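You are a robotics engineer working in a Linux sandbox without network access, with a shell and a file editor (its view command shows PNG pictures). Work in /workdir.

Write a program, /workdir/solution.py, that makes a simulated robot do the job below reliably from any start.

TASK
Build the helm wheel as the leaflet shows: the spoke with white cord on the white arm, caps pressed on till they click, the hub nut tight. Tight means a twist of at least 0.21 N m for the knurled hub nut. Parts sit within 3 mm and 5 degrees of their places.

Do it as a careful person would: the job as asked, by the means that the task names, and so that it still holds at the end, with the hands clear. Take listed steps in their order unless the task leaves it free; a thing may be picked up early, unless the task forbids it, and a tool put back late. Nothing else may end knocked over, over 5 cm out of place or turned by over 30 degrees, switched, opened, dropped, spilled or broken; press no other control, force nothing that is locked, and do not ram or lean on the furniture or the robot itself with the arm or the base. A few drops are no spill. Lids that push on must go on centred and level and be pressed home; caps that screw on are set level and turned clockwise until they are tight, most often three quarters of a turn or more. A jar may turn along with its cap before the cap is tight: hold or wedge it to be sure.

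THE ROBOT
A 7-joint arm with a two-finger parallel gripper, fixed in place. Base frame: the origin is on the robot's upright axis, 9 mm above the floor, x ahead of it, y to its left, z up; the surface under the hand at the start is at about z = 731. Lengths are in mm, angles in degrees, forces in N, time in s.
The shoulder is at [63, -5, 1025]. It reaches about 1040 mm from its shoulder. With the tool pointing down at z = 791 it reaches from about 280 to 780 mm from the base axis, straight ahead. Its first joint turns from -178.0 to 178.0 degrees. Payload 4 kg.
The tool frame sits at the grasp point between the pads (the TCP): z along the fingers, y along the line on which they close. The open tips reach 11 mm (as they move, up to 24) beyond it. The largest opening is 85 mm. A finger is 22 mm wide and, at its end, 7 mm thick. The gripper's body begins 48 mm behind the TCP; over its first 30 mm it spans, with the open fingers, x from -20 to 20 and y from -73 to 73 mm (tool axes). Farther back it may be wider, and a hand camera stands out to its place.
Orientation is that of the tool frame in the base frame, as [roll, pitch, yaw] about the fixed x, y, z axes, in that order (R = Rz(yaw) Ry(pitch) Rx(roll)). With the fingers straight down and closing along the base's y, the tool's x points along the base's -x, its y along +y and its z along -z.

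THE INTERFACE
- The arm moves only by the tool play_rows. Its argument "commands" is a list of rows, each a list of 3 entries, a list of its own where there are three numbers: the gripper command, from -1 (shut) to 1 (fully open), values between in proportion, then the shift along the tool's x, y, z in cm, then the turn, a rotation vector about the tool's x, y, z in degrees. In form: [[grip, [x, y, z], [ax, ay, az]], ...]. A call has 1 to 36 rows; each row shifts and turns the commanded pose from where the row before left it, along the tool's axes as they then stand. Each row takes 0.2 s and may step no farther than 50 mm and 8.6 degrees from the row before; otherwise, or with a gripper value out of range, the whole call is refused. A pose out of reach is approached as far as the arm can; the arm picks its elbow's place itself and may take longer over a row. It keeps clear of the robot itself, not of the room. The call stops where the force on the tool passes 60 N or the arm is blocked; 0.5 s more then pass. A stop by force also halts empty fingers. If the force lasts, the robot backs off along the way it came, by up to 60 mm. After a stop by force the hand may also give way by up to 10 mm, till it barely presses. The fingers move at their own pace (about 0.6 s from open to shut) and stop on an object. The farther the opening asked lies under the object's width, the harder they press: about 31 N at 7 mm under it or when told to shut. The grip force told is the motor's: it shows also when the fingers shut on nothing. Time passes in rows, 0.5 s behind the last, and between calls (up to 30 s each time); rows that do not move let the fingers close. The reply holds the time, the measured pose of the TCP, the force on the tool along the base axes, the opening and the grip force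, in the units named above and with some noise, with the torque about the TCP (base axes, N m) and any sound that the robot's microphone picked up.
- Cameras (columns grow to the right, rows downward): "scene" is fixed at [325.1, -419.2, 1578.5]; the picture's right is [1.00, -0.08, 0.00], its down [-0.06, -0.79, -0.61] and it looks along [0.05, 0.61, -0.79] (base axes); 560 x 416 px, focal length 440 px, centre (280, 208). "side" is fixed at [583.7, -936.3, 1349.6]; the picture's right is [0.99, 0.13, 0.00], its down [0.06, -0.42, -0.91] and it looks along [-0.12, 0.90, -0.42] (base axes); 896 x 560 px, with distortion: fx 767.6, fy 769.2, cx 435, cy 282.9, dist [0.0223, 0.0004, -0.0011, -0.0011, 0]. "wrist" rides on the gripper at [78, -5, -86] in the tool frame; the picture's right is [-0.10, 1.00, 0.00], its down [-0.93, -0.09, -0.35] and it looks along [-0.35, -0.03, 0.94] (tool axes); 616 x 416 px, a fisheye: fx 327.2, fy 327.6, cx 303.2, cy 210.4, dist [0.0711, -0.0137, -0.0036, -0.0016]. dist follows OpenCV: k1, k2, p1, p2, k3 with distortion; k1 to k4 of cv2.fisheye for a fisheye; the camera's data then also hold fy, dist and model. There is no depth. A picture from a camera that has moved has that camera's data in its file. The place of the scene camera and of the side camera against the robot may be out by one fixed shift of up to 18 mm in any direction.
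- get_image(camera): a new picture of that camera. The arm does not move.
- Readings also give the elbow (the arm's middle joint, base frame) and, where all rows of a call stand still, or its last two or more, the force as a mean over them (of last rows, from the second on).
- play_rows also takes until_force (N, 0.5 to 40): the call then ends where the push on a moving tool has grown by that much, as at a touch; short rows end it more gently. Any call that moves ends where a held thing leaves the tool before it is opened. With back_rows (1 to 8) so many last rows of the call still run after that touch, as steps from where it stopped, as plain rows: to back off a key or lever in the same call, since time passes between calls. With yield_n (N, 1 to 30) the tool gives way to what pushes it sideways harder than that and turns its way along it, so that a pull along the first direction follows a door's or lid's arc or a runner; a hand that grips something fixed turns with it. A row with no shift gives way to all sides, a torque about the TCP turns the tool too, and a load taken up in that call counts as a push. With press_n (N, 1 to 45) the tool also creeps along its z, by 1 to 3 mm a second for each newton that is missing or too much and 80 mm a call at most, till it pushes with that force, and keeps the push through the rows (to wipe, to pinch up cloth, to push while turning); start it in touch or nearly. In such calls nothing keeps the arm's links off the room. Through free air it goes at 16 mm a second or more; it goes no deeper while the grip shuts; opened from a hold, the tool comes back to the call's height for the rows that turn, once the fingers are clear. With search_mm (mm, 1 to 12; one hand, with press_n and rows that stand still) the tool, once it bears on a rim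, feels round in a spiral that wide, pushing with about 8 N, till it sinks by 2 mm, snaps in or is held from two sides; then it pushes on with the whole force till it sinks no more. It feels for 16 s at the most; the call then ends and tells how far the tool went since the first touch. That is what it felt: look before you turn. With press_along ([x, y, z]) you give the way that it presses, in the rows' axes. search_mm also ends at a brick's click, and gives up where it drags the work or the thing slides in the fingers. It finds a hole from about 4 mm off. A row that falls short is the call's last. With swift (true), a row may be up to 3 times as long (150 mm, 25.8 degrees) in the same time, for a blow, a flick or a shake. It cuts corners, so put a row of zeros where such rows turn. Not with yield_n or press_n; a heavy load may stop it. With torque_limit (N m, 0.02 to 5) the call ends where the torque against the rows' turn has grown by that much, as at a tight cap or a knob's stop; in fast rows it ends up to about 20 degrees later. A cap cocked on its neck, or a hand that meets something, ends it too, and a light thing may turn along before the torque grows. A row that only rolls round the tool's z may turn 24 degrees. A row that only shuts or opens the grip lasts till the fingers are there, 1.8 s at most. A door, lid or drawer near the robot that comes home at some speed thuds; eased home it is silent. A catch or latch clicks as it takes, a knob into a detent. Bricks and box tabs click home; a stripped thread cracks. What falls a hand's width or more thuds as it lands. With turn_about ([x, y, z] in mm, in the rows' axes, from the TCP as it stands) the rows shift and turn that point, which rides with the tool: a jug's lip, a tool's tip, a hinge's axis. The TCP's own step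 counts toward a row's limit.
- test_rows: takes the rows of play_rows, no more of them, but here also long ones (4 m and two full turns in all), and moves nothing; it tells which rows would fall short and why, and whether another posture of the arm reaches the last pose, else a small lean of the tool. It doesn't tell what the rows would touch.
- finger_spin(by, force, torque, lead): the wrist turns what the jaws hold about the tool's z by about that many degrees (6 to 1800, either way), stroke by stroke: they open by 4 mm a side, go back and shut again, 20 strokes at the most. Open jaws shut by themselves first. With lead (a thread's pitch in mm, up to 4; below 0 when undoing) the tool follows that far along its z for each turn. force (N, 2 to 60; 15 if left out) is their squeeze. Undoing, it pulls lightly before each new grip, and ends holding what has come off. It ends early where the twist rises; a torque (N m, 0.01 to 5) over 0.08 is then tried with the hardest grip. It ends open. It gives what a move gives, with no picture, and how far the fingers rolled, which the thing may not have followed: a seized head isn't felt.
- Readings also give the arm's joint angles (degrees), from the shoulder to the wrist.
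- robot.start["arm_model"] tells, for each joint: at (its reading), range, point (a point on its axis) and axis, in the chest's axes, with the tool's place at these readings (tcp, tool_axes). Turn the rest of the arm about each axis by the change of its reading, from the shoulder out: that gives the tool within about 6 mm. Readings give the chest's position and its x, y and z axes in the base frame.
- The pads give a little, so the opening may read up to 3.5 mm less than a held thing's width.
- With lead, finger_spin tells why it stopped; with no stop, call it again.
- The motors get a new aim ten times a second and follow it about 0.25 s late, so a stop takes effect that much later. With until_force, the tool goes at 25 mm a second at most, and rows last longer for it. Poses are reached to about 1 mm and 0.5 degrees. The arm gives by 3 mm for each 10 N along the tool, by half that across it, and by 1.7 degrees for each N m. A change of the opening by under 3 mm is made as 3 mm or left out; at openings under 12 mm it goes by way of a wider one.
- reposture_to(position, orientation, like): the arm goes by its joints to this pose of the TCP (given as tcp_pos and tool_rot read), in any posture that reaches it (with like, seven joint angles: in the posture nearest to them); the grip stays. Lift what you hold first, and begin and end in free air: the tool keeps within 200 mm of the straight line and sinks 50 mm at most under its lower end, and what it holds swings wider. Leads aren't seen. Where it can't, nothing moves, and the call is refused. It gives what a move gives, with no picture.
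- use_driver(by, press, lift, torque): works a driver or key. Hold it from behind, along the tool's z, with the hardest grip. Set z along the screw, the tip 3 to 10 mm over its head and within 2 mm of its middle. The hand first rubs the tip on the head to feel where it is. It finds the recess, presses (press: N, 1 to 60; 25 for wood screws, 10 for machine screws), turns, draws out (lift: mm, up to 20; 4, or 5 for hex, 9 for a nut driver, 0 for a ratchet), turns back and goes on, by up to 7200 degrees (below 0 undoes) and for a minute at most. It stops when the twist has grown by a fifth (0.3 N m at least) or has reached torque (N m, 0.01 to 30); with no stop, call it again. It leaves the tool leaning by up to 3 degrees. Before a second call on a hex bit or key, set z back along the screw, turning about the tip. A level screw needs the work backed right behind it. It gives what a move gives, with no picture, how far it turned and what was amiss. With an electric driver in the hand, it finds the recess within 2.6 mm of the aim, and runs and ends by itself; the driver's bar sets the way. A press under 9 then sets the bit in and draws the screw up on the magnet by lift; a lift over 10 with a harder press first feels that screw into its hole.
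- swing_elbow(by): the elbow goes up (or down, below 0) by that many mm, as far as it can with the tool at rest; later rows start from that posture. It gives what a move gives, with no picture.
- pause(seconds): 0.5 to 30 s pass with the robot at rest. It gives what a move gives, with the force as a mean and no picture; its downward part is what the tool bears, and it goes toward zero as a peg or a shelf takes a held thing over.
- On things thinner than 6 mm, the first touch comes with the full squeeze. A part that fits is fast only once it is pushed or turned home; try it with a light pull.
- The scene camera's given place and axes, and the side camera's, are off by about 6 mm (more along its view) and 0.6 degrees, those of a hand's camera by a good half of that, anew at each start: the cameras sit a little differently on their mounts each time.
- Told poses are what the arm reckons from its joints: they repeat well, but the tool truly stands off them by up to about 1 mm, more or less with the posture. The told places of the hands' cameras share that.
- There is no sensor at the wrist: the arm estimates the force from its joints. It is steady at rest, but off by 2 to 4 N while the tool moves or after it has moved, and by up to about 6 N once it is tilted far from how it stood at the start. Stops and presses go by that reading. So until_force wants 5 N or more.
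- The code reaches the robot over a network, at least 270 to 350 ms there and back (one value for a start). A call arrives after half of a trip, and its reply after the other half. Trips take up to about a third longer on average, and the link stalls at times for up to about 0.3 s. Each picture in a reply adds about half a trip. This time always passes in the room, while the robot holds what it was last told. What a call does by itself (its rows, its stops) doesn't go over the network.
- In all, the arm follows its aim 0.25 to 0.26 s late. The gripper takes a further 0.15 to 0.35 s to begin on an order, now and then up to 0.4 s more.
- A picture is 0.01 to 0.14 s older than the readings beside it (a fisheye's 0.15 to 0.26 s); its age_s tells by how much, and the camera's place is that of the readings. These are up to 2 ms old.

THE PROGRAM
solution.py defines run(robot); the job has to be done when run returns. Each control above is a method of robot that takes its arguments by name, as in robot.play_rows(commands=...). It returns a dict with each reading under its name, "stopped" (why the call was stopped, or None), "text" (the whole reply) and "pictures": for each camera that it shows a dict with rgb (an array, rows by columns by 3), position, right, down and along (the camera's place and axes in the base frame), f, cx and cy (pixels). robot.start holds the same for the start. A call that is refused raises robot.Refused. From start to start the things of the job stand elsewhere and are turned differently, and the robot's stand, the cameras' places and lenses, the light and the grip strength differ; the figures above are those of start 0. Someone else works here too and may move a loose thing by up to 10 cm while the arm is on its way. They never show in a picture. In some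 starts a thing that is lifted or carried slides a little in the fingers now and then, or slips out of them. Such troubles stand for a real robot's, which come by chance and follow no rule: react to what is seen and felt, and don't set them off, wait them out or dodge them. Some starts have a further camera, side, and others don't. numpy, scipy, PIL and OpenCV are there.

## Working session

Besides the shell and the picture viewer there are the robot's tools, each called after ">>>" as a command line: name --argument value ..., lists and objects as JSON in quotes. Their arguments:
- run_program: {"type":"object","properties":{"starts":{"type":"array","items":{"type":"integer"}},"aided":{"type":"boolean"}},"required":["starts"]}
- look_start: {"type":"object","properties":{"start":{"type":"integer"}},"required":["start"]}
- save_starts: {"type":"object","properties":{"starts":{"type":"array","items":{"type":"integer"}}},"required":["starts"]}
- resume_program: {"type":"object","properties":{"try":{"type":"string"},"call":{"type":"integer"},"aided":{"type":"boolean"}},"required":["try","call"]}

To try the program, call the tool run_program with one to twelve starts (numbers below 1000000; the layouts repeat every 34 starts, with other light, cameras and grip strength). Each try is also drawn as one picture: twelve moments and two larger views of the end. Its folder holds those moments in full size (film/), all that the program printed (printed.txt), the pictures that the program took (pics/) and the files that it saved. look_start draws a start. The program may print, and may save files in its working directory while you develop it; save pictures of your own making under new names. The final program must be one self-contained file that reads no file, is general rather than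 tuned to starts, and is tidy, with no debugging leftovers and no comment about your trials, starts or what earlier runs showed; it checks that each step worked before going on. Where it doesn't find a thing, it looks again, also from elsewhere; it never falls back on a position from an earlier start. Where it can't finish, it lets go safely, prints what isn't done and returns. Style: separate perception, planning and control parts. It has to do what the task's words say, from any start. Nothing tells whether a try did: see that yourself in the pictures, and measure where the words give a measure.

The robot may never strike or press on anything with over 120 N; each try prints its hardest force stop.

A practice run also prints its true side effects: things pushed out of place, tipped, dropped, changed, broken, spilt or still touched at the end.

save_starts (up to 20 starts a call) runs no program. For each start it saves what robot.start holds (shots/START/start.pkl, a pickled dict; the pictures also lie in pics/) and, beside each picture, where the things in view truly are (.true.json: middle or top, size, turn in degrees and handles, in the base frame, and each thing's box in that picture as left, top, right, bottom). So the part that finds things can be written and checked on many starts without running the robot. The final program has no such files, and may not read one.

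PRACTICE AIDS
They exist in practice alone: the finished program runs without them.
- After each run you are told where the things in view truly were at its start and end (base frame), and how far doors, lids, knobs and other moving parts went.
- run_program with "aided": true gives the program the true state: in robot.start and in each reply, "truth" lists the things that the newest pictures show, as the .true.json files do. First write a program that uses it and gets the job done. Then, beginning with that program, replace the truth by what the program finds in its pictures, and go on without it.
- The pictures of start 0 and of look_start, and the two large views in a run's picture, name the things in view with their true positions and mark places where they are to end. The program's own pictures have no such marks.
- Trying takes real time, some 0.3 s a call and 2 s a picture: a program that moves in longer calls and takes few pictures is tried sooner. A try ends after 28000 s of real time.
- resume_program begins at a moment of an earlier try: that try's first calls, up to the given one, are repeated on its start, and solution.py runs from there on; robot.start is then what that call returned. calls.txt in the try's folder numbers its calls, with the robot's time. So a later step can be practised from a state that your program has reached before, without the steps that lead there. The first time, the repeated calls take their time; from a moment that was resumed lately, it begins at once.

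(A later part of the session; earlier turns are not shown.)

```bash
cd /workdir && ls -la . src dev data && cat src/a_shapes.py
```

```text
.:
total 52
drwxr-xr-x 10 agent agent 4096 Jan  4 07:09 .
drwxr-xr-x 22 root  root  4096 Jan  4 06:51 ..
drwxr-xr-x  2 agent agent 4096 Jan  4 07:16 data
drwxr-xr-x  2 agent agent 4096 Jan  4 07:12 dev
drwxr-xr-x  2 agent agent 4096 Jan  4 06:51 pics
drwxr-xr-x 19 agent agent 4096 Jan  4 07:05 runs
drwxr-xr-x 36 agent agent 4096 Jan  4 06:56 shots
-rw-r--r--  1 agent agent 5927 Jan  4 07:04 solution.py
drwxr-xr-x  2 agent agent 4096 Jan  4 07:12 src
drwxr-xr-x  3 agent agent 4096 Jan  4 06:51 start0
drwxr-xr-x  2 agent agent 4096 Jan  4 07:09 tmp

data:
total 283996
drwxr-xr-x  2 agent agent     4096 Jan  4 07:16 .
drwxr-xr-x 10 agent agent     4096 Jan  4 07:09 ..
-rw-r--r--  1 agent agent     5306 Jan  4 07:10 cal.pkl
-rw-r--r--  1 agent agent    51362 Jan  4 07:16 parts.pkl
-rw-r--r--  1 agent agent 18410678 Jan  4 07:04 s0.pkl
-rw-r--r--  1 agent agent 18410676 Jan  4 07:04 s1.pkl
-rw-r--r--  1 agent agent 18410673 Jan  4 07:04 s12.pkl
-rw-r--r--  1 agent agent 18410674 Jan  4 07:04 s13.pkl
-rw-r--r--  1 agent agent 17639045 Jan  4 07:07 s14.pkl
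-rw-r--r--  1 agent agent 19182317 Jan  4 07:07 s16.pkl
-rw-r--r--  1 agent agent 19182312 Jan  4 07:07 s18.pkl
-rw-r--r--  1 agent agent 17639039 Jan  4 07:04 s21.pkl
-rw-r--r--  1 agent agent 17639044 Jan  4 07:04 s22.pkl
-rw-r--r--  1 agent agent 17639036 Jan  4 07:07 s27.pkl
-rw-r--r--  1 agent agent 17639039 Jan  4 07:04 s3.pkl
-rw-r--r--  1 agent agent 18410677 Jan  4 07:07 s31.pkl
-rw-r--r--  1 agent agent 18410676 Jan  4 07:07 s32.pkl
-rw-r--r--  1 agent agent 17639041 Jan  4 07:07 s4.pkl
-rw-r--r--  1 agent agent 18410671 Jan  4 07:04 s8.pkl
-rw-r--r--  1 agent agent 17639045 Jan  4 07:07 s9.pkl

dev:
total 26368
drwxr-xr-x  2 agent agent     4096 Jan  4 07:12 .
drwxr-xr-x 10 agent agent     4096 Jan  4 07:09 ..
-rw-r--r--  1 agent agent     2276 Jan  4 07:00 base.py
-rw-r--r--  1 agent agent     1151 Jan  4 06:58 e1.py
-rw-r--r--  1 agent agent     1492 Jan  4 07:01 e2.py
-rw-r--r--  1 agent agent     2017 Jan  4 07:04 e3.py
-rw-r--r--  1 agent agent     1865 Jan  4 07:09 lib.py
-rw-r--r--  1 agent agent 26936962 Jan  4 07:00 log_e1.pkl
-rw-r--r--  1 agent agent     1058 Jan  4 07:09 t_cal.py
-rw-r--r--  1 agent agent     1533 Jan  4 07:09 t_dim.py
-rw-r--r--  1 agent agent      773 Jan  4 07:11 t_map.py
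-rw-r--r--  1 agent agent     2743 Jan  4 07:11 t_parts.py
-rw-r--r--  1 agent agent      754 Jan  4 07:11 t_parts2.py
-rw-r--r--  1 agent agent     2124 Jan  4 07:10 t_pin.py
-rw-r--r--  1 agent agent     1176 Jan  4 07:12 t_survey.py
-rw-r--r--  1 agent agent     1634 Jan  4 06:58 xarm.py

src:
total 44
drwxr-xr-x  2 agent agent  4096 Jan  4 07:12 .
drwxr-xr-x 10 agent agent  4096 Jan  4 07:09 ..
-rw-r--r--  1 agent agent 10875 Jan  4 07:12 a_shapes.py
-rw-r--r--  1 agent agent  9847 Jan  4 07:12 b1_view.py
-rw-r--r--  1 agent agent  9389 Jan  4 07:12 b2_survey.py
"""Builds the helm wheel: king spoke, spokes, rim pieces, pin caps, hub plate, hub nut.

Lengths are in mm and angles in degrees. A pose is a 4 x 4 matrix in the base frame.
The file has five parts: shapes, perception, planning, control and the job itself.
"""
from dataclasses import dataclass

import cv2
import numpy as np
from scipy import ndimage
from scipy.optimize import least_squares
from scipy.spatial.transform import Rotation


# ======================================================================================
# Shapes: poses, and what the things of the kit look like
# ======================================================================================

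def pose(x=0.0, y=0.0, z=0.0, yaw=0.0):
    return twist([x, y, z, 0, 0, yaw])


def twist(six):
    """The pose with this shift and this rotation vector."""
    out = np.eye(4)
    out[:3, :3] = Rotation.from_rotvec(six[3:], degrees=True).as_matrix()
    out[:3, 3] = six[:3]
    return out


def untwist(matrix):
    return np.r_[matrix[:3, 3], Rotation.from_matrix(matrix[:3, :3]).as_rotvec(degrees=True)]


def inverse(matrix):
    return np.linalg.inv(matrix)


def apply(matrix, points):
    return np.asarray(points, float) @ matrix[:3, :3].T + matrix[:3, 3]


def raised(matrix, height):
    return pose(z=height) @ matrix


def heading(vector):
    return float(np.degrees(np.arctan2(vector[1], vector[0])))


def yaw_of(matrix):
    return heading(matrix[:2, 0])


def wrap(angle):
    return (angle + 180.0) % 360.0 - 180.0


def direction(angle):
    angle = np.radians(angle)
    return np.stack([np.cos(angle), np.sin(angle), np.zeros_like(angle)], -1)


def unit(vectors):
    return vectors / np.maximum(np.linalg.norm(vectors, axis=-1, keepdims=True), 1e-9)


UP = np.array([0.0, 0.0, 1.0])

BASE_THICK = 4.0            # the flat part of the wheel frame
WOOD_THICK = 20.0
PIN_CIRCLE = 121.0
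INNER_PIN_CIRCLE = 35.0
OUTER_PIN_TOP = 30.0
STUD_TOP = 54.0
HOLE_MOUTH = 4.3
RIM_HOLE_ANGLE = 16.0
RIM_END_GAP = 11.8          # from the middle of a spoke to the end of a rim piece
NECK = [(-70, 6.5), (-67, 8.8), (-63, 6.7), (-51.5, 9.7), (-42, 8.9), (-34, 7.6), (-26, 6.6),
        (-20, 9), (-17, 6.5)]
HANDLE = [(17, 6.5), (20, 9), (26, 6.6), (36, 7.4), (48, 8.8), (59, 9.7), (66, 9.4), (72, 8.2),
          (76, 6.2), (79, 3.2), (80, 0)]
CORD = (31.0, 55.0)         # where the white cord lies along the king spoke
CAP_PROFILE = [(0, 7.7), (9.7, 7.7), (11.4, 7), (13, 5), (13.8, 2.5), (14, 0)]
NUT_PROFILE = [(0, 15), (14, 15), (14.5, 13.5), (18, 12.3), (22, 9), (25, 4.5), (26, 0)]
PLATE_PROFILE = [(0, 45), (2, 45), (5, 14), (16, 14)]
SHEET_WIDTH, SHEET_HEIGHT, SHEET_LEAN, STAND_DEPTH = 420.0, 297.0, 32.0, 185.0


class Shape:
    """A rigid thing in its own axes, z up from its foot.

    `edges` samples its sharp edges (point, normals of the two faces), `skin` its round
    faces (point, normal), and `inside` tells which points lie within it.
    """

    def __init__(self, inside, top):
        self.inside, self.top = inside, top
        self.edges, self.skin = np.zeros((0, 3, 3)), np.zeros((0, 2, 3))

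    def add_edge(self, points, first, second):
        new = np.stack(np.broadcast_arrays(points, first, second), 1)
        self.edges = np.concatenate([self.edges, new])

    def add_wall(self, points, normals, low, high):
        """The upper and, unless `low` is None, the lower edge of an upright wall."""
        self.add_edge(points + high * UP, normals, UP)
        if low is not None:
            self.add_edge(points + low * UP, normals, -UP)

    def add_arc(self, centre, radius, low, high, span=(0, 360), hollow=False, step=2.0):
        count = max(int(np.radians(span[1] - span[0]) * radius / step), 4)
        out = direction(span[0] + (np.arange(count) + 0.5) / count * (span[1] - span[0]))
        self.add_wall(np.r_[centre, 0] + radius * out, -out if hollow else out, low, high)

    def add_side(self, start, end, low, high, step=2.0):
        """A straight wall that has the material on its left."""
        start, end = np.r_[start[:2], 0.0], np.r_[end[:2], 0.0]
        count = max(int(np.linalg.norm(end - start) / step), 2)
        points = start + np.outer((np.arange(count) + 0.5) / count, end - start)
        self.add_wall(points, np.cross(unit(end - start), UP), low, high)

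    def add_turned(self, profile, place=np.eye(4), step=1.5):
        """A turned face, given as (height, radius) along the z of `place`."""
        out = direction(np.arange(0, 360, 6.0))
        for first, second in zip(np.array(profile[:-1], float), np.array(profile[1:], float)):
            rise, growth = unit(second - first)
            count = max(round(np.linalg.norm(second - first) / step), 1)
            for share in (np.arange(count) + 0.5) / count:
                height, radius = first + share * (second - first)
                points = apply(place, radius * out + height * UP)
                normals = (rise * out - growth * UP) @ place[:3, :3].T
                self.skin = np.concatenate([self.skin, np.stack([points, normals], 1)])

    def joined(self, other, place):
        """This shape with another one set on it."""
        back, mine = inverse(place), self.inside
        both = Shape(lambda p: mine(p) | other.inside(apply(back, p)),
                     max(self.top, other.top + place[2, 3]))
        for name in ("edges", "skin"):
            moved = getattr(other, name) @ place[:3, :3].T
            moved[:, 0] += place[:3, 3]
            setattr(both, name, np.concatenate([getattr(self, name), moved]))
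        return both


def within(values, low, high):
    return (values > low) & (values < high)


def radius_at(profile, height):
    return np.interp(height, *zip(*profile), left=0, right=0)


def spoke_shape():
    """Origin under the outer hole, x toward the handle."""
    blocks = [(-98, -70), (-17, 17)]

    def inside(p):
        x, y, z = p[..., 0], p[..., 1], p[..., 2] - WOOD_THICK / 2
        square = (abs(y) < 10) & (abs(z) < 10) & (within(x, *blocks[0]) | within(x, *blocks[1]))
        return square | (np.hypot(y, z) < radius_at(NECK + HANDLE, x))

    shape = Shape(inside, WOOD_THICK)
    for start, end in blocks:
        corners = [(start, -10), (end, -10), (end, 10), (start, 10)]
        for k in range(4):
            shape.add_side(corners[k - 1], corners[k], 0, WOOD_THICK)
    for x in (0, INNER_PIN_CIRCLE - PIN_CIRCLE):
        shape.add_arc((x, 0), HOLE_MOUTH, None, WOOD_THICK, hollow=True)
    for profile in (NECK[1:-1], HANDLE[1:]):
        shape.add_turned(profile, twist([0, 0, WOOD_THICK / 2, 0, 90, 0]), step=2.5)
    return shape


def rim_shape():
    """Origin under the middle of the arc, y toward its outer side."""
    inner, outer, centre = 106.0, 136.0, np.array([0, -PIN_CIRCLE])

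    def inside(p):
        x, y = abs(p[..., 0]), p[..., 1] + PIN_CIRCLE
        return (within(np.hypot(x, y), inner, outer) & within(p[..., 2], 0, WOOD_THICK)
                & (0.5 * y - 0.866 * x > RIM_END_GAP))

    shape, ends = Shape(inside, WOOD_THICK), {}
    for radius in (inner, outer):
        half = 30 - np.degrees(np.arcsin(RIM_END_GAP / radius))
        span = (90 - half, 90 + half)
        shape.add_arc(centre, radius, 0, WOOD_THICK, span, hollow=radius == inner)
        ends[radius] = centre + radius * direction(np.array(span))[:, :2]
    shape.add_side(ends[inner][0], ends[outer][0], 0, WOOD_THICK, step=1.2)
    shape.add_side(ends[outer][1], ends[inner][1], 0, WOOD_THICK, step=1.2)
    for angle in (90 - RIM_HOLE_ANGLE, 90 + RIM_HOLE_ANGLE):
        shape.add_arc(centre + PIN_CIRCLE * direction(angle)[:2], HOLE_MOUTH, None, WOOD_THICK,
                      hollow=True)
    return shape


def turned_solid(profile):
    return Shape(lambda p: np.hypot(p[..., 0], p[..., 1]) < radius_at(profile, p[..., 2]),
                 profile[-1][0])


def domed_shape(profile):
    shape, out = turned_solid(profile), direction(np.arange(0, 360, 8.0))
    shape.add_turned(profile, step=1.0)
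    shape.add_edge(profile[0][1] * out, out, -UP)
    slopes = unit(np.diff(profile, axis=0))
    for (height, radius), below, above in zip(profile[1:], slopes, slopes[1:]):
        shape.add_edge(radius * out + height * UP, below[0] * out - below[1] * UP,
                       above[0] * out - above[1] * UP)
    return shape


def plate_shape():
    shape = turned_solid(PLATE_PROFILE)
    (_, _), (brim, radius), (_, _), (top, boss) = PLATE_PROFILE
    shape.add_arc((0, 0), radius, 0, brim)
    shape.add_arc((0, 0), boss, None, top)
    shape.add_arc((0, 0), 6.7, None, top, hollow=True)
    return shape


def frame_shape():
    """Origin under the stud, x along the white arm."""
    hub, inner, outer, boss = 45.8, 108.7, 132.6, 16.0
    deck = BASE_THICK + WOOD_THICK

    def inside(p):
        x, y, z = p[..., 0], p[..., 1], p[..., 2]
        radius = np.hypot(x, y)
        aside = radius * np.sin((np.arctan2(y, x) + np.pi / 6) % (np.pi / 3) - np.pi / 6)
        flat = (radius < hub) | (radius > inner) | (abs(aside) < 7) | ((abs(y) < 13) & (x > 0))
        return (z > 0) & ((flat & (radius < outer) & (z < BASE_THICK))
                          | ((radius < boss) & (z < deck)) | ((radius < 6) & (z < STUD_TOP)))

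    shape = Shape(inside, STUD_TOP)
    shape.add_arc((0, 0), outer, 0, BASE_THICK, step=3)
    for angle in range(0, 360, 60):
        arm, half = pose(yaw=angle), 13 if angle == 0 else 7
        shape.add_arc((0, 0), inner, 0, BASE_THICK, (angle + 8, angle + 52), hollow=True, step=3)
        shape.add_arc((0, 0), hub, 0, BASE_THICK, (angle + 17, angle + 43))
        shape.add_side(*apply(arm, [(48, -half, 0), (107, -half, 0)]), 0, BASE_THICK, step=3)
        shape.add_side(*apply(arm, [(107, half, 0), (48, half, 0)]), 0, BASE_THICK, step=3)
    return shape


def leaflet_shape():
    """Origin in the middle of the sheet's lower edge; the sheet leans toward y."""
    rise = np.array([0, np.sin(np.radians(SHEET_LEAN)), np.cos(np.radians(SHEET_LEAN))])
    across, half = np.array([1.0, 0, 0]), SHEET_WIDTH / 2
    face = np.cross(across, rise)

    def inside(p):
        return ((abs(p[..., 0]) < half) & (p @ face < 0) & (p[..., 1] < STAND_DEPTH)
                & within(p[..., 2], 0, SHEET_HEIGHT * rise[2]))

    shape = Shape(inside, SHEET_HEIGHT * rise[2])
    level = np.outer(np.arange(3 - half, half, 6), across)
    sloping = np.outer(np.arange(3, SHEET_HEIGHT, 6), rise)
    for points, out in ((level, -rise), (level + SHEET_HEIGHT * rise, rise),
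                        (sloping - half * across, -across), (sloping + half * across, across)):
        shape.add_edge(points, face, out)
    return shape


SHAPES = {"spoke": spoke_shape(), "rim": rim_shape(), "cap": domed_shape(CAP_PROFILE),
          "nut": domed_shape(NUT_PROFILE), "plate": plate_shape(), "frame": frame_shape(),
          "leaflet": leaflet_shape()}
```

```bash
cd /workdir && cat src/b1_view.py
```

```text
# ======================================================================================
# Perception
# ======================================================================================

def fingertip(gap):
    """How far the finger tips reach beyond the TCP at this opening."""
    return float(np.interp(gap, [0, 15, 30, 45, 60, 75, 85], [24.3, 24, 23, 21.2, 18.4, 14.5, 11]))


def told_pose(picture):
    """The pose of a picture's camera as the robot tells it: x right, y down, z along."""
    left, _, right = np.linalg.svd(np.c_[picture["right"], picture["down"], picture["along"]])
    out = np.eye(4)
    out[:3, :3], out[:3, 3] = left @ right, picture["position"]
    return out


class Mount:
    """Where the hand camera sits on the tool: as told, and as found by calibration."""

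    def __init__(self, told):
        self.told, self.true = told, told


class View:
    """A picture; for the hand camera with its mount and the opening of the fingers."""

    def __init__(self, picture, mount=Mount(np.eye(4)), gap=None):
        self.rgb, self.mount, self.gap = np.asarray(picture["rgb"]), mount, gap
        self.tool = told_pose(picture) @ inverse(mount.told)
        self.focal = np.array([picture["f"], picture.get("fy", picture["f"])])
        self.centre = np.array([picture["cx"], picture["cy"]])
        self.fisheye = picture.get("model") == "fisheye"
        self.dist = np.array(picture.get("dist", np.zeros(5)), float)

    @property
    def camera(self):
        return self.tool @ self.mount.true

    @property
    def eye(self):
        return self.camera[:3, 3]

    def project(self, points):
        x, y, z = np.moveaxis(apply(inverse(self.camera), points), -1, 0)
        if self.fisheye:
            off_axis = np.maximum(np.hypot(x, y), 1e-9)
            angle = np.minimum(np.arctan2(off_axis, z), 1.4)
            scale = angle * np.polyval(np.r_[self.dist[::-1], 1], angle ** 2) / off_axis
            x, y = x * scale, y * scale
        else:
            k1, k2, p1, p2, k3 = self.dist
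            x, y = x / np.maximum(z, 1), y / np.maximum(z, 1)
            r2 = np.minimum(x * x + y * y, 3)
            scale = np.polyval([k3, k2, k1, 1], r2)
            x, y = (x * scale + 2 * p1 * x * y + p2 * (r2 + 2 * x * x),
                    y * scale + 2 * p2 * x * y + p1 * (r2 + 2 * y * y))
        return np.stack([x, y], -1) * self.focal + self.centre

    def colours(self, pixels):
        """The colours at a two-dimensional array of pixels."""
        return cv2.remap(self.rgb.astype(np.float32), pixels.astype(np.float32), None,
                         cv2.INTER_LINEAR, borderMode=cv2.BORDER_REPLICATE)

    def shows(self, points):
        """Which points are in the picture and not behind the fingers."""
        pixels = self.project(points)
        rows, columns = self.rgb.shape[:2]
        shown = within(pixels[..., 0], 4, columns - 5) & within(pixels[..., 1], 4, rows - 5)
        shown &= np.linalg.norm((pixels - self.centre) / self.focal, axis=-1) < 1.05
        if self.gap is None:
            return shown
        eye = self.mount.true[:3, 3]
        rays = apply(inverse(self.tool), points[shown]) - eye
        rays[abs(rays) < 1e-6] = 1e-6
        half, tip = self.gap / 2, fingertip(self.gap)
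        boxes = [((-12.5, half - 1, tip - 40), (12.5, half + 10, tip + 1.5)),
                 ((-10, half, tip - 50), (10, half + 20, tip - 14)),
                 ((-21, half - 4, tip - 62), (21, half + 38, tip - 36)),
                 ((-21, max(half - 24, 0), -90), (21, half + 40, tip - 52))]
        free = np.ones(len(rays), bool)
        for box in boxes:
            for side in (1, -1):
                hits = (np.array(box) * (1, side, 1) - eye)[:, None] / rays
                enter, leave = hits.min(0).max(-1), hits.max(0).min(-1)
                free &= (enter > leave) | (enter > 1)
        shown[shown] = free
        return shown


def hidden_by(shape, place, points, eye):
    """Which points lie behind a thing, seen from the eye."""
    back = inverse(place)
    points, eye = apply(back, points), apply(back, eye)
    rays = unit(eye - points)
    climb = np.maximum(rays[:, 2], 0.25)
    first = np.maximum(-points[:, 2] / climb, 0) + 2.5
    last = np.maximum((shape.top - points[:, 2]) / climb, first)
    steps = first + np.linspace(0, 1, 24)[:, None] ** 1.5 * (last - first)
    return shape.inside(points + steps[..., None] * rays).any(0)


def outline(shape, place, view, screens=()):
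    """Points on the edges that a view shows of a thing, and the edges' directions."""
    eye = apply(inverse(place), view.eye)
    points, first, second = shape.edges.swapaxes(0, 1)
    rays = unit(eye - points)
    facing = np.stack([(first * rays).sum(1), (second * rays).sum(1)])
    sharp = (first * second).sum(1) < 0.3
    keep = (facing.max(0) > 0) & ((facing.min(0) <= 0) | (sharp & (facing.min(0) > 0.15)))
    skin, normals = shape.skin.swapaxes(0, 1)
    rays = unit(eye - skin)
    grazing = within((normals * rays).sum(1), -0.03, 0.06)
    points = np.concatenate([points[keep], skin[grazing]])
    along = unit(np.concatenate([np.cross(first, second)[keep], np.cross(normals, rays)[grazing]]))
    keep = view.shows(apply(place, points))
    for screen in [(shape, place), *screens]:
        keep[keep] = ~hidden_by(*screen, apply(place, points[keep]), view.eye)
    return points[keep], along[keep]


class EdgeScan:
    """How strong an edge the pictures show across each point of a thing's outline."""

    STEP = 0.5      # pixels between samples
    FAINT = 0.03    # relative change of colour per pixel that counts as an edge

    def __init__(self, shape, place, views, screens, reach):
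        self.offsets = np.arange(-reach, reach + 0.01, self.STEP)
        strengths, slopes = [np.zeros((0, len(self.offsets)))], [np.zeros((0, 6))]
        for view in views:
            points, along = outline(shape, place, view, screens)
            if len(points) == 0:
                continue
            pixels = view.project(apply(place, points))
            along = unit(view.project(apply(place, points + 0.1 * along)) - pixels)
            across = along[:, ::-1] * (1, -1)
            lines = pixels[:, None] + self.offsets[:, None] * across[:, None]
            colours = sum(view.colours(lines + k * along[:, None]) for k in (-1.2, 0, 1.2)) / 3
            strengths.append(self.edge_strength(colours))
            moved = [view.project(apply(place @ twist(0.01 * axis), points)) for axis in np.eye(6)]
            slopes.append(((np.array(moved) - pixels) * across).sum(-1).T / 0.01)
        self.strength, self.slope = np.concatenate(strengths), np.concatenate(slopes)

    def edge_strength(self, colours):
        change = ndimage.gaussian_filter1d(colours, 0.7 / self.STEP, 1, order=1, mode="nearest")
        level = ndimage.gaussian_filter1d(colours, 5 / self.STEP, 1, mode="nearest") + 15
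        red, green, blue = np.moveaxis(change / level / self.STEP, -1, 0)
        return np.sqrt(((red + green + blue) / 3) ** 2 + 2 * (red - green) ** 2 + (green - blue) ** 2)

    def best_of(self, moves):
        """The move (a twist) that lays most of the outline on edges."""
        worth = self.strength / (self.strength + 2 * self.FAINT)
        worth = ndimage.gaussian_filter1d(worth, 0.8 / self.STEP, 1)
        index = np.rint((moves @ self.slope.T - self.offsets[0]) / self.STEP).astype(int)
        score = worth[np.arange(len(worth)), np.clip(index, 0, len(self.offsets) - 1)].sum(1)
        return moves[score.argmax()]

    def misses(self, move, tolerance):
        """How far, in pixels, the nearest clear edge lies from each point after a move."""
        left, middle, right = self.strength[:, :-2], self.strength[:, 1:-1], self.strength[:, 2:]
        peak = (middle >= left) & (middle > right) & (middle > self.FAINT)
        shift = 0.5 * (left - right) / np.minimum(left - 2 * middle + right, -1e-9)
        miss = self.offsets[1:-1] + self.STEP * shift * peak - (self.slope @ move)[:, None]
        worth = peak * middle * np.exp(-0.5 * (miss / tolerance) ** 2)
        best = np.arange(len(miss)), worth.argmax(1)
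        return np.where(peak[best], miss[best], 99.0)


@dataclass
class Fit:
    place: np.ndarray
    quality: float      # the share of the outline that lies on edges
    count: int          # how many points of the outline were in view


def move_grid(spans):
    axes = [np.linspace(-span, span, 2 * int(np.ceil(min(span / 0.7, 7))) + 1) for span in spans]
    return np.stack(np.meshgrid(*axes), -1).reshape(-1, 6)


def fit_shape(shape, guess, views, leeway, search=None, screens=()):
    """Lays a thing's outline on the edges in the views.

    `leeway` tells how far off the guess may be along and about the thing's own axes,
    `search` how widely to look for it first, `screens` what else hides it.
    """
    place, stiffness = guess, np.diag(1 / np.maximum(leeway, 1e-3) ** 2)
    if search is not None:
        scan = EdgeScan(shape, place, views, screens, 30)
        if len(scan.slope):
            place = place @ twist(scan.best_of(move_grid(search)))
    for tolerances in ((3, 2.5, 2, 1.5), (1.5, 1.2, 1, 1)):
        scan, move = EdgeScan(shape, place, views, screens, 9), np.zeros(6)
        if len(scan.slope) < 10:
            return Fit(guess, 0.0, 0)
        drift = untwist(inverse(guess) @ place)
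        for tolerance in tolerances:
            miss = scan.misses(move, tolerance)
            weight = 0.5 * np.clip(1 - (miss / (2 * tolerance)) ** 2, 0, 1) ** 2
            pull = scan.slope.T * weight
            move += np.linalg.solve(pull @ scan.slope + stiffness,
                                    pull @ miss - stiffness @ (drift + move))
        place = place @ twist(move)
    return Fit(place, float(np.mean(abs(scan.misses(move, 1)) < 1.2)), len(scan.slope))
```

```bash
cd /workdir && cat src/b2_survey.py && cat dev/lib.py dev/t_survey.py
```

```text
CELL = 2.0      # mm for each cell of a map


@dataclass(eq=False)
class Part:
    kind: str
    place: np.ndarray
    score: float = 1.0
    cord: float = 0.0       # how much paler than wood a spoke's handle is


def tints(colours):
    """Redness and yellowness, which light and shade leave alone."""
    return -np.diff(np.log(colours + 8), axis=-1)


class TableMap:
    """The tints of a square of the table from above, each cell from the views most over it."""

    def __init__(self, views, middle, half, height, leaflet=None):
        self.corner = np.asarray(middle[:2]) - half
        x, y = np.meshgrid(*(start + np.arange(0, 2 * half, CELL) for start in self.corner))
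        self.points = np.stack([x, y, np.full_like(x, height)], -1)
        total, weights = np.zeros(x.shape + (2,)), np.zeros(x.shape)
        for view in views:
            shown = view.shows(self.points)
            if leaflet is not None:
                coarse = self.points[::3, ::3]
                behind = hidden_by(SHAPES["leaflet"], leaflet, coarse.reshape(-1, 3), view.eye)
                behind = ndimage.binary_dilation(behind.reshape(coarse.shape[:2]))
                shown &= ~behind.repeat(3, 0).repeat(3, 1)[:len(x), :len(x)]
            slant = np.hypot(x - view.eye[0], y - view.eye[1]) / (view.eye[2] - height)
            weight = shown * (np.exp(-(slant / 0.32) ** 2) + 1e-12)
            total += weight[..., None] * tints(view.colours(view.project(self.points)))
            weights += weight
        self.seen = weights > 0
        self.tint = (total / np.maximum(weights, 1e-30)[..., None]).astype(np.float32)

    def cell(self, points):
        index = np.rint((np.asarray(points)[..., :2] - self.corner) / CELL).astype(int)
        index = np.clip(index, 0, len(self.seen) - 1)
        return index[..., 1], index[..., 0]

    def against(self, table_tint):
        """How much redder and yellower than the table each cell is."""
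        return np.moveaxis((self.tint - table_tint) * self.seen[..., None], -1, 0)

    def bare(self, table_tint):
        """The cells that show the bare table."""
        smooth = [cv2.GaussianBlur(layer, None, 1.0) for layer in self.against(table_tint)]
        return self.seen & (np.hypot(*smooth) < 0.06)


def stencil(inner, border, reach, yaw):
    """A filter that gives the mean within a footprint less the mean round it."""
    x, y = np.meshgrid(*[np.arange(-reach, reach + 1, CELL)] * 2)
    points = apply(pose(yaw=-yaw), np.stack([x, y, np.zeros_like(x)], -1))
    inner, border = inner(points), border(points)
    return (inner / inner.sum() - border / border.sum()).astype(np.float32)


def part_stencil(kind, yaw):
    height = WOOD_THICK / 2 if kind in ("spoke", "rim") else 1.0

    def solid(points):
        return SHAPES[kind].inside(points + height * UP)

    def inner(points):
        return solid(points) & ~((kind == "spoke") & within(points[..., 0], CORD[0] - 3, CORD[1] + 3))

    def border(points):
        return within(ndimage.distance_transform_edt(~solid(points)) * CELL, 3, 10)

    return stencil(inner, border, {"spoke": 110, "rim": 72, "plate": 58}.get(kind, 28), yaw)


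def best_response(layer, stencils):
    """For each cell the best answer of the stencils, and the yaw of the one that gave it."""
    best, turn = np.full(layer.shape, -1.0, np.float32), np.zeros(layer.shape)
    for yaw, kernel in stencils:
        score = cv2.filter2D(layer.astype(np.float32), -1, kernel, borderType=cv2.BORDER_CONSTANT)
        turn[score > best] = yaw
        best = np.maximum(best, score)
    return best, turn


def spot_frame(views, middle, half, table):
    """The wheel frame's rough pose, how sure that is, and the table's tint between its arms."""
    chart = TableMap(views, middle, half, table + BASE_THICK)
    if not chart.seen.any():
        return pose(), 0.0, np.zeros(2)
    warmth = chart.tint.sum(-1)
    warmth[~chart.seen] = np.median(warmth[chart.seen])
    reach = 146
    radius = np.hypot(*np.meshgrid(*[np.arange(-reach, reach + 1, CELL)] * 2))
    pattern = np.select([radius < 46, radius < 109, radius < 133], [1, 0.12, 1], 0)
    padded = np.pad(warmth, len(radius) // 2, mode="edge")
    score = cv2.matchTemplate(padded, pattern.astype(np.float32), cv2.TM_CCOEFF_NORMED)
    score *= cv2.blur(chart.seen.astype(np.float32), radius.shape) > 0.7
    best = np.unravel_index(score.argmax(), score.shape)
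    centre, angles = chart.points[best], np.arange(360.0)
    rings = chart.cell(centre + np.arange(60, 100, CELL)[:, None, None] * direction(angles))
    table_tint = np.median(chart.tint[rings], (0, 1))
    around = ndimage.gaussian_filter1d(warmth[rings].mean(0), 3, mode="wrap")
    white = sum(np.roll(around, turn) for turn in range(60, 360, 60)) - around
    return pose(*centre[:2], table, angles[white.argmax()]), float(score[best]), table_tint


def spot_leaflet(views, chart, table, table_tint):
    """The leaflet, by the straight edge where its paper meets the table."""
    red, yellow = chart.against(table_tint)
    paper = chart.seen & ~chart.bare(table_tint) & (np.minimum(red, yellow) < 0)
    layer = 0.5 * (paper.astype(float) - chart.bare(table_tint))
    half = SHEET_WIDTH / 2

    def inner(p):
        return (abs(p[..., 0]) < half) & within(p[..., 1], 5, 60)

    def border(p):
        beside = within(abs(p[..., 0]) - half - 0.5 * np.maximum(p[..., 1], 0), 5, 70)
        return ((abs(p[..., 0]) < half) & within(p[..., 1], -30, 0)) | (beside & within(p[..., 1], 0, 70))

    score, turn = best_response(layer, ((yaw, stencil(inner, border, 330, yaw)) for yaw in range(0, 360, 3)))
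    best = np.unravel_index(score.argmax(), score.shape)
    guess = pose(*chart.points[best][:2], table, turn[best])
    views = nearest_views(views, guess, 6)
    for search in ((25, 12, 0, 0, 0, 3), (5, 5, 0, 0, 0, 1)):
        fit = fit_shape(SHAPES["leaflet"], guess, views, (10, 10, 0, 0, 0, 3), search)
        guess = fit.place
    return fit


def nearest_views(views, place, count):
    point = place[:3, 3]
    showing = [view for view in views if view.shows(point[None])[0]]
    return sorted(showing, key=lambda view: np.linalg.norm(view.eye[:2] - point[:2]))[:count]


def spoke_marks(place, views):
    """How dark a spoke's two holes are, and how much paler than its wood its handle is."""
    def mean_colour(view, xs, ys, z):
        points = apply(place, [[(x, y, z) for x in xs for y in ys]])
        return view.colours(view.project(points)).mean((0, 1)) if view.shows(points).all() else None

    holes, cords = [], []
    for view in views:
        for x in (0, INNER_PIN_CIRCLE - PIN_CIRCLE):
            hole = mean_colour(view, (x - 1.5, x + 1.5), (-1.5, 1.5), WOOD_THICK - 1)
            block = mean_colour(view, (x - 7, x + 7), (-5, 0, 5), WOOD_THICK)
            if hole is not None and block is not None:
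                holes.append(np.log((block[0] + 8) / (hole[0] + 8)))
        handle = mean_colour(view, np.linspace(CORD[0] + 4, CORD[1] - 4, 9), (-2, 0, 2), 15)
        neck = mean_colour(view, np.linspace(-55, -35, 9), (-2, 0, 2), 15)
        if handle is not None and neck is not None:
            cords.append(np.log((handle[1:].sum() + 16) / (neck[1:].sum() + 16)))
    return float(np.mean(holes or [0])), float(np.median(cords or [0]))


def settle_on_table(kind, guess, views, search=4.0):
    """Fits a part that lies on the table."""
    turn = 3.0 if kind in ("spoke", "rim") else 0.0
    return fit_shape(SHAPES[kind], guess, views, (5, 5, 0, 0, 0, turn), (search, search, 0, 0, 0, turn))


def spot_parts(views, chart, table, table_tint, frame, kinds=("plate", "rim", "spoke", "nut", "cap")):
    """The loose parts on a map, the larger kinds first; each hides what it covers."""
    red, yellow = chart.against(table_tint)
    on_table = cv2.blur(chart.bare(table_tint).astype(np.float32), (65, 65)) > 0.2
    free = np.linalg.norm(chart.points[..., :2] - frame[:2, 3], axis=-1) > 137
    parts = []
    for kind in kinds:
        wooden = kind in ("spoke", "rim")
        layer = (red - 0.04) / 0.14 if wooden else (yellow - 0.4 * np.maximum(red, 0) - 0.03) / 0.14
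        yaws = range(0, 360, 4) if wooden else [0]
        score, turn = best_response(np.clip(layer, 0, 1) * free,
                                    ((yaw, part_stencil(kind, yaw)) for yaw in yaws))
        score *= free & on_table
        while score.max() > 0.5:
            best = np.unravel_index(score.argmax(), score.shape)
            part = Part(kind, pose(*chart.points[best][:2], table, turn[best]), float(score[best]))
            near = nearest_views(views, part.place, 3)
            fit = settle_on_table(kind, part.place, near, 5)
            if kind == "spoke":
                turned = settle_on_table(kind, part.place @ pose(-18, yaw=180), near, 7)
                fit = max(fit, turned, key=lambda f: f.quality + spoke_marks(f.place, near)[0])
                part.cord = spoke_marks(fit.place, near)[1]
            local = apply(inverse(part.place), chart.points)
            local[..., 2] = WOOD_THICK / 2 if wooden else 1.0
            covered = ndimage.binary_dilation(SHAPES[kind].inside(local), iterations=3)
            covered[best] = True
            free &= ~covered
            score[covered] = 0
            part.place, part.score = fit.place, part.score * fit.quality
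            parts.append(part)
    return parts
import glob,pickle,time,sys
for _f in sorted(glob.glob('/workdir/src/*.py')): exec(compile(open(_f).read(),_f,'exec'))
np.set_printoptions(precision=2,suppress=True,linewidth=170)
STARTS=[0,1,3,4,8,9,12,13,14,16,18,21,22,27,31,32]
def toolpose(p,r):
    T=np.eye(4); T[:3,:3]=Rotation.from_euler('xyz',r,degrees=True).as_matrix(); T[:3,3]=p; return T
KIND={'wheel frame':'frame','king spoke':'spoke','spoke':'spoke','rim piece':'rim','hub plate':'plate','pin cap':'cap','hub nut':'nut'}
def tpose(t):
    k=KIND[t['name']]; T=pose(*t['centre'][:2],t['foot_top_z'][0],t['yaw'])
    return k,T@pose(*{'spoke':(9,0),'rim':(0,4.7)}.get(k,(0,0)))
def load(s):
    L=pickle.load(open(f'/workdir/data/s{s}.pkl','rb')); meta=L.pop()
    M=[inverse(toolpose(e['pos'],e['rot']))@told_pose(e['pic']) for e in L]
    m=Mount(M[0]@twist(np.mean([untwist(inverse(M[0])@x) for x in M],0)))
    V=[]
    for e in L:
        v=View(e['pic'],m,85); v.tag=e['tag']; v.q=e['q']; V.append(v)
    return V,m,meta
def draw(view,items,zoom=2,crop=None,screens=()):
    im=cv2.resize(view.rgb[...,::-1],None,fx=zoom,fy=zoom,interpolation=cv2.INTER_CUBIC); allp=[]
    for shape,place,*col in items:
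        p,_=outline(shape,place,view,screens)
        if not len(p): continue
        px=(view.project(apply(place,p))+.5)*zoom-.5; allp.append(px)
        for x,y in px: cv2.circle(im,(int(round(x)),int(round(y))),1 if zoom>2.5 else 0,col[0] if col else (0,255,0),-1)
    if crop:
        c=(np.concatenate(allp).min(0)+np.concatenate(allp).max(0))/2 if allp else np.array(im.shape[1::-1])/2
        im=cv2.getRectSubPix(im,crop,(float(int(c[0]))+.5,float(int(c[1]))+.5))
    return im
def sheet(ims,n,name='/workdir/tmp/a.png'):
    ims=list(ims)
    while len(ims)%n: ims.append(np.zeros_like(ims[0]))
    cv2.imwrite(name,np.vstack([np.hstack(ims[k:k+n]) for k in range(0,len(ims),n)]))
exec(open('/workdir/dev/lib.py').read())
cal=pickle.load(open('data/cal.pkl','rb')); out={}
for s in [int(a) for a in sys.argv[1:]] or [0,1,3,4,8,9,12,13,14,21,22,31]:
    V,m,meta=load(s); m.true,T=cal[s]; V=V[:11]; t=time.time()
    F,sc,tt=spot_frame(V,T[:3,3]+[40,-30,0],250,735); t1=time.time()
    chart=TableMap(V,T[:3,3],560,T[2,3]+3); L=spot_leaflet(V,chart,T[2,3],tt); t2=time.time()
    chart=TableMap(V,T[:3,3],780,T[2,3]+11,L.place); parts=spot_parts(V,chart,T[2,3],tt,T); t3=time.time()
    print(s,'frame %.2f'%sc,untwist(inverse(T)@F)[[0,1,5]],tt,'leaflet %.2f'%L.quality,untwist(L.place)[[0,1,5]],'t %.0f %.0f %.0f'%(t1-t,t2-t1,t3-t2))
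    print('   ',' '.join('%s%d'%(p.kind[0],p.score*100)+('(%d)'%(p.cord*100) if p.kind=='spoke' else '') for p in parts))
    E=[]
    for tr in meta['truth'][1:]:
        k,P=tpose(tr); c=[p for p in parts if p.kind==k]
        e=min((untwist(inverse(P)@p.place) for p in c),key=lambda e:np.hypot(*e[:2]),default=np.ones(6)*99); E.append((np.hypot(*e[:2]),abs(e[5])*(k in('spoke','rim'))))
    print('    worst',np.max(E,0)); out[s]=(L.place,[(p.kind,p.place) for p in parts])
pickle.dump(out,open('data/parts.pkl','wb'))
```

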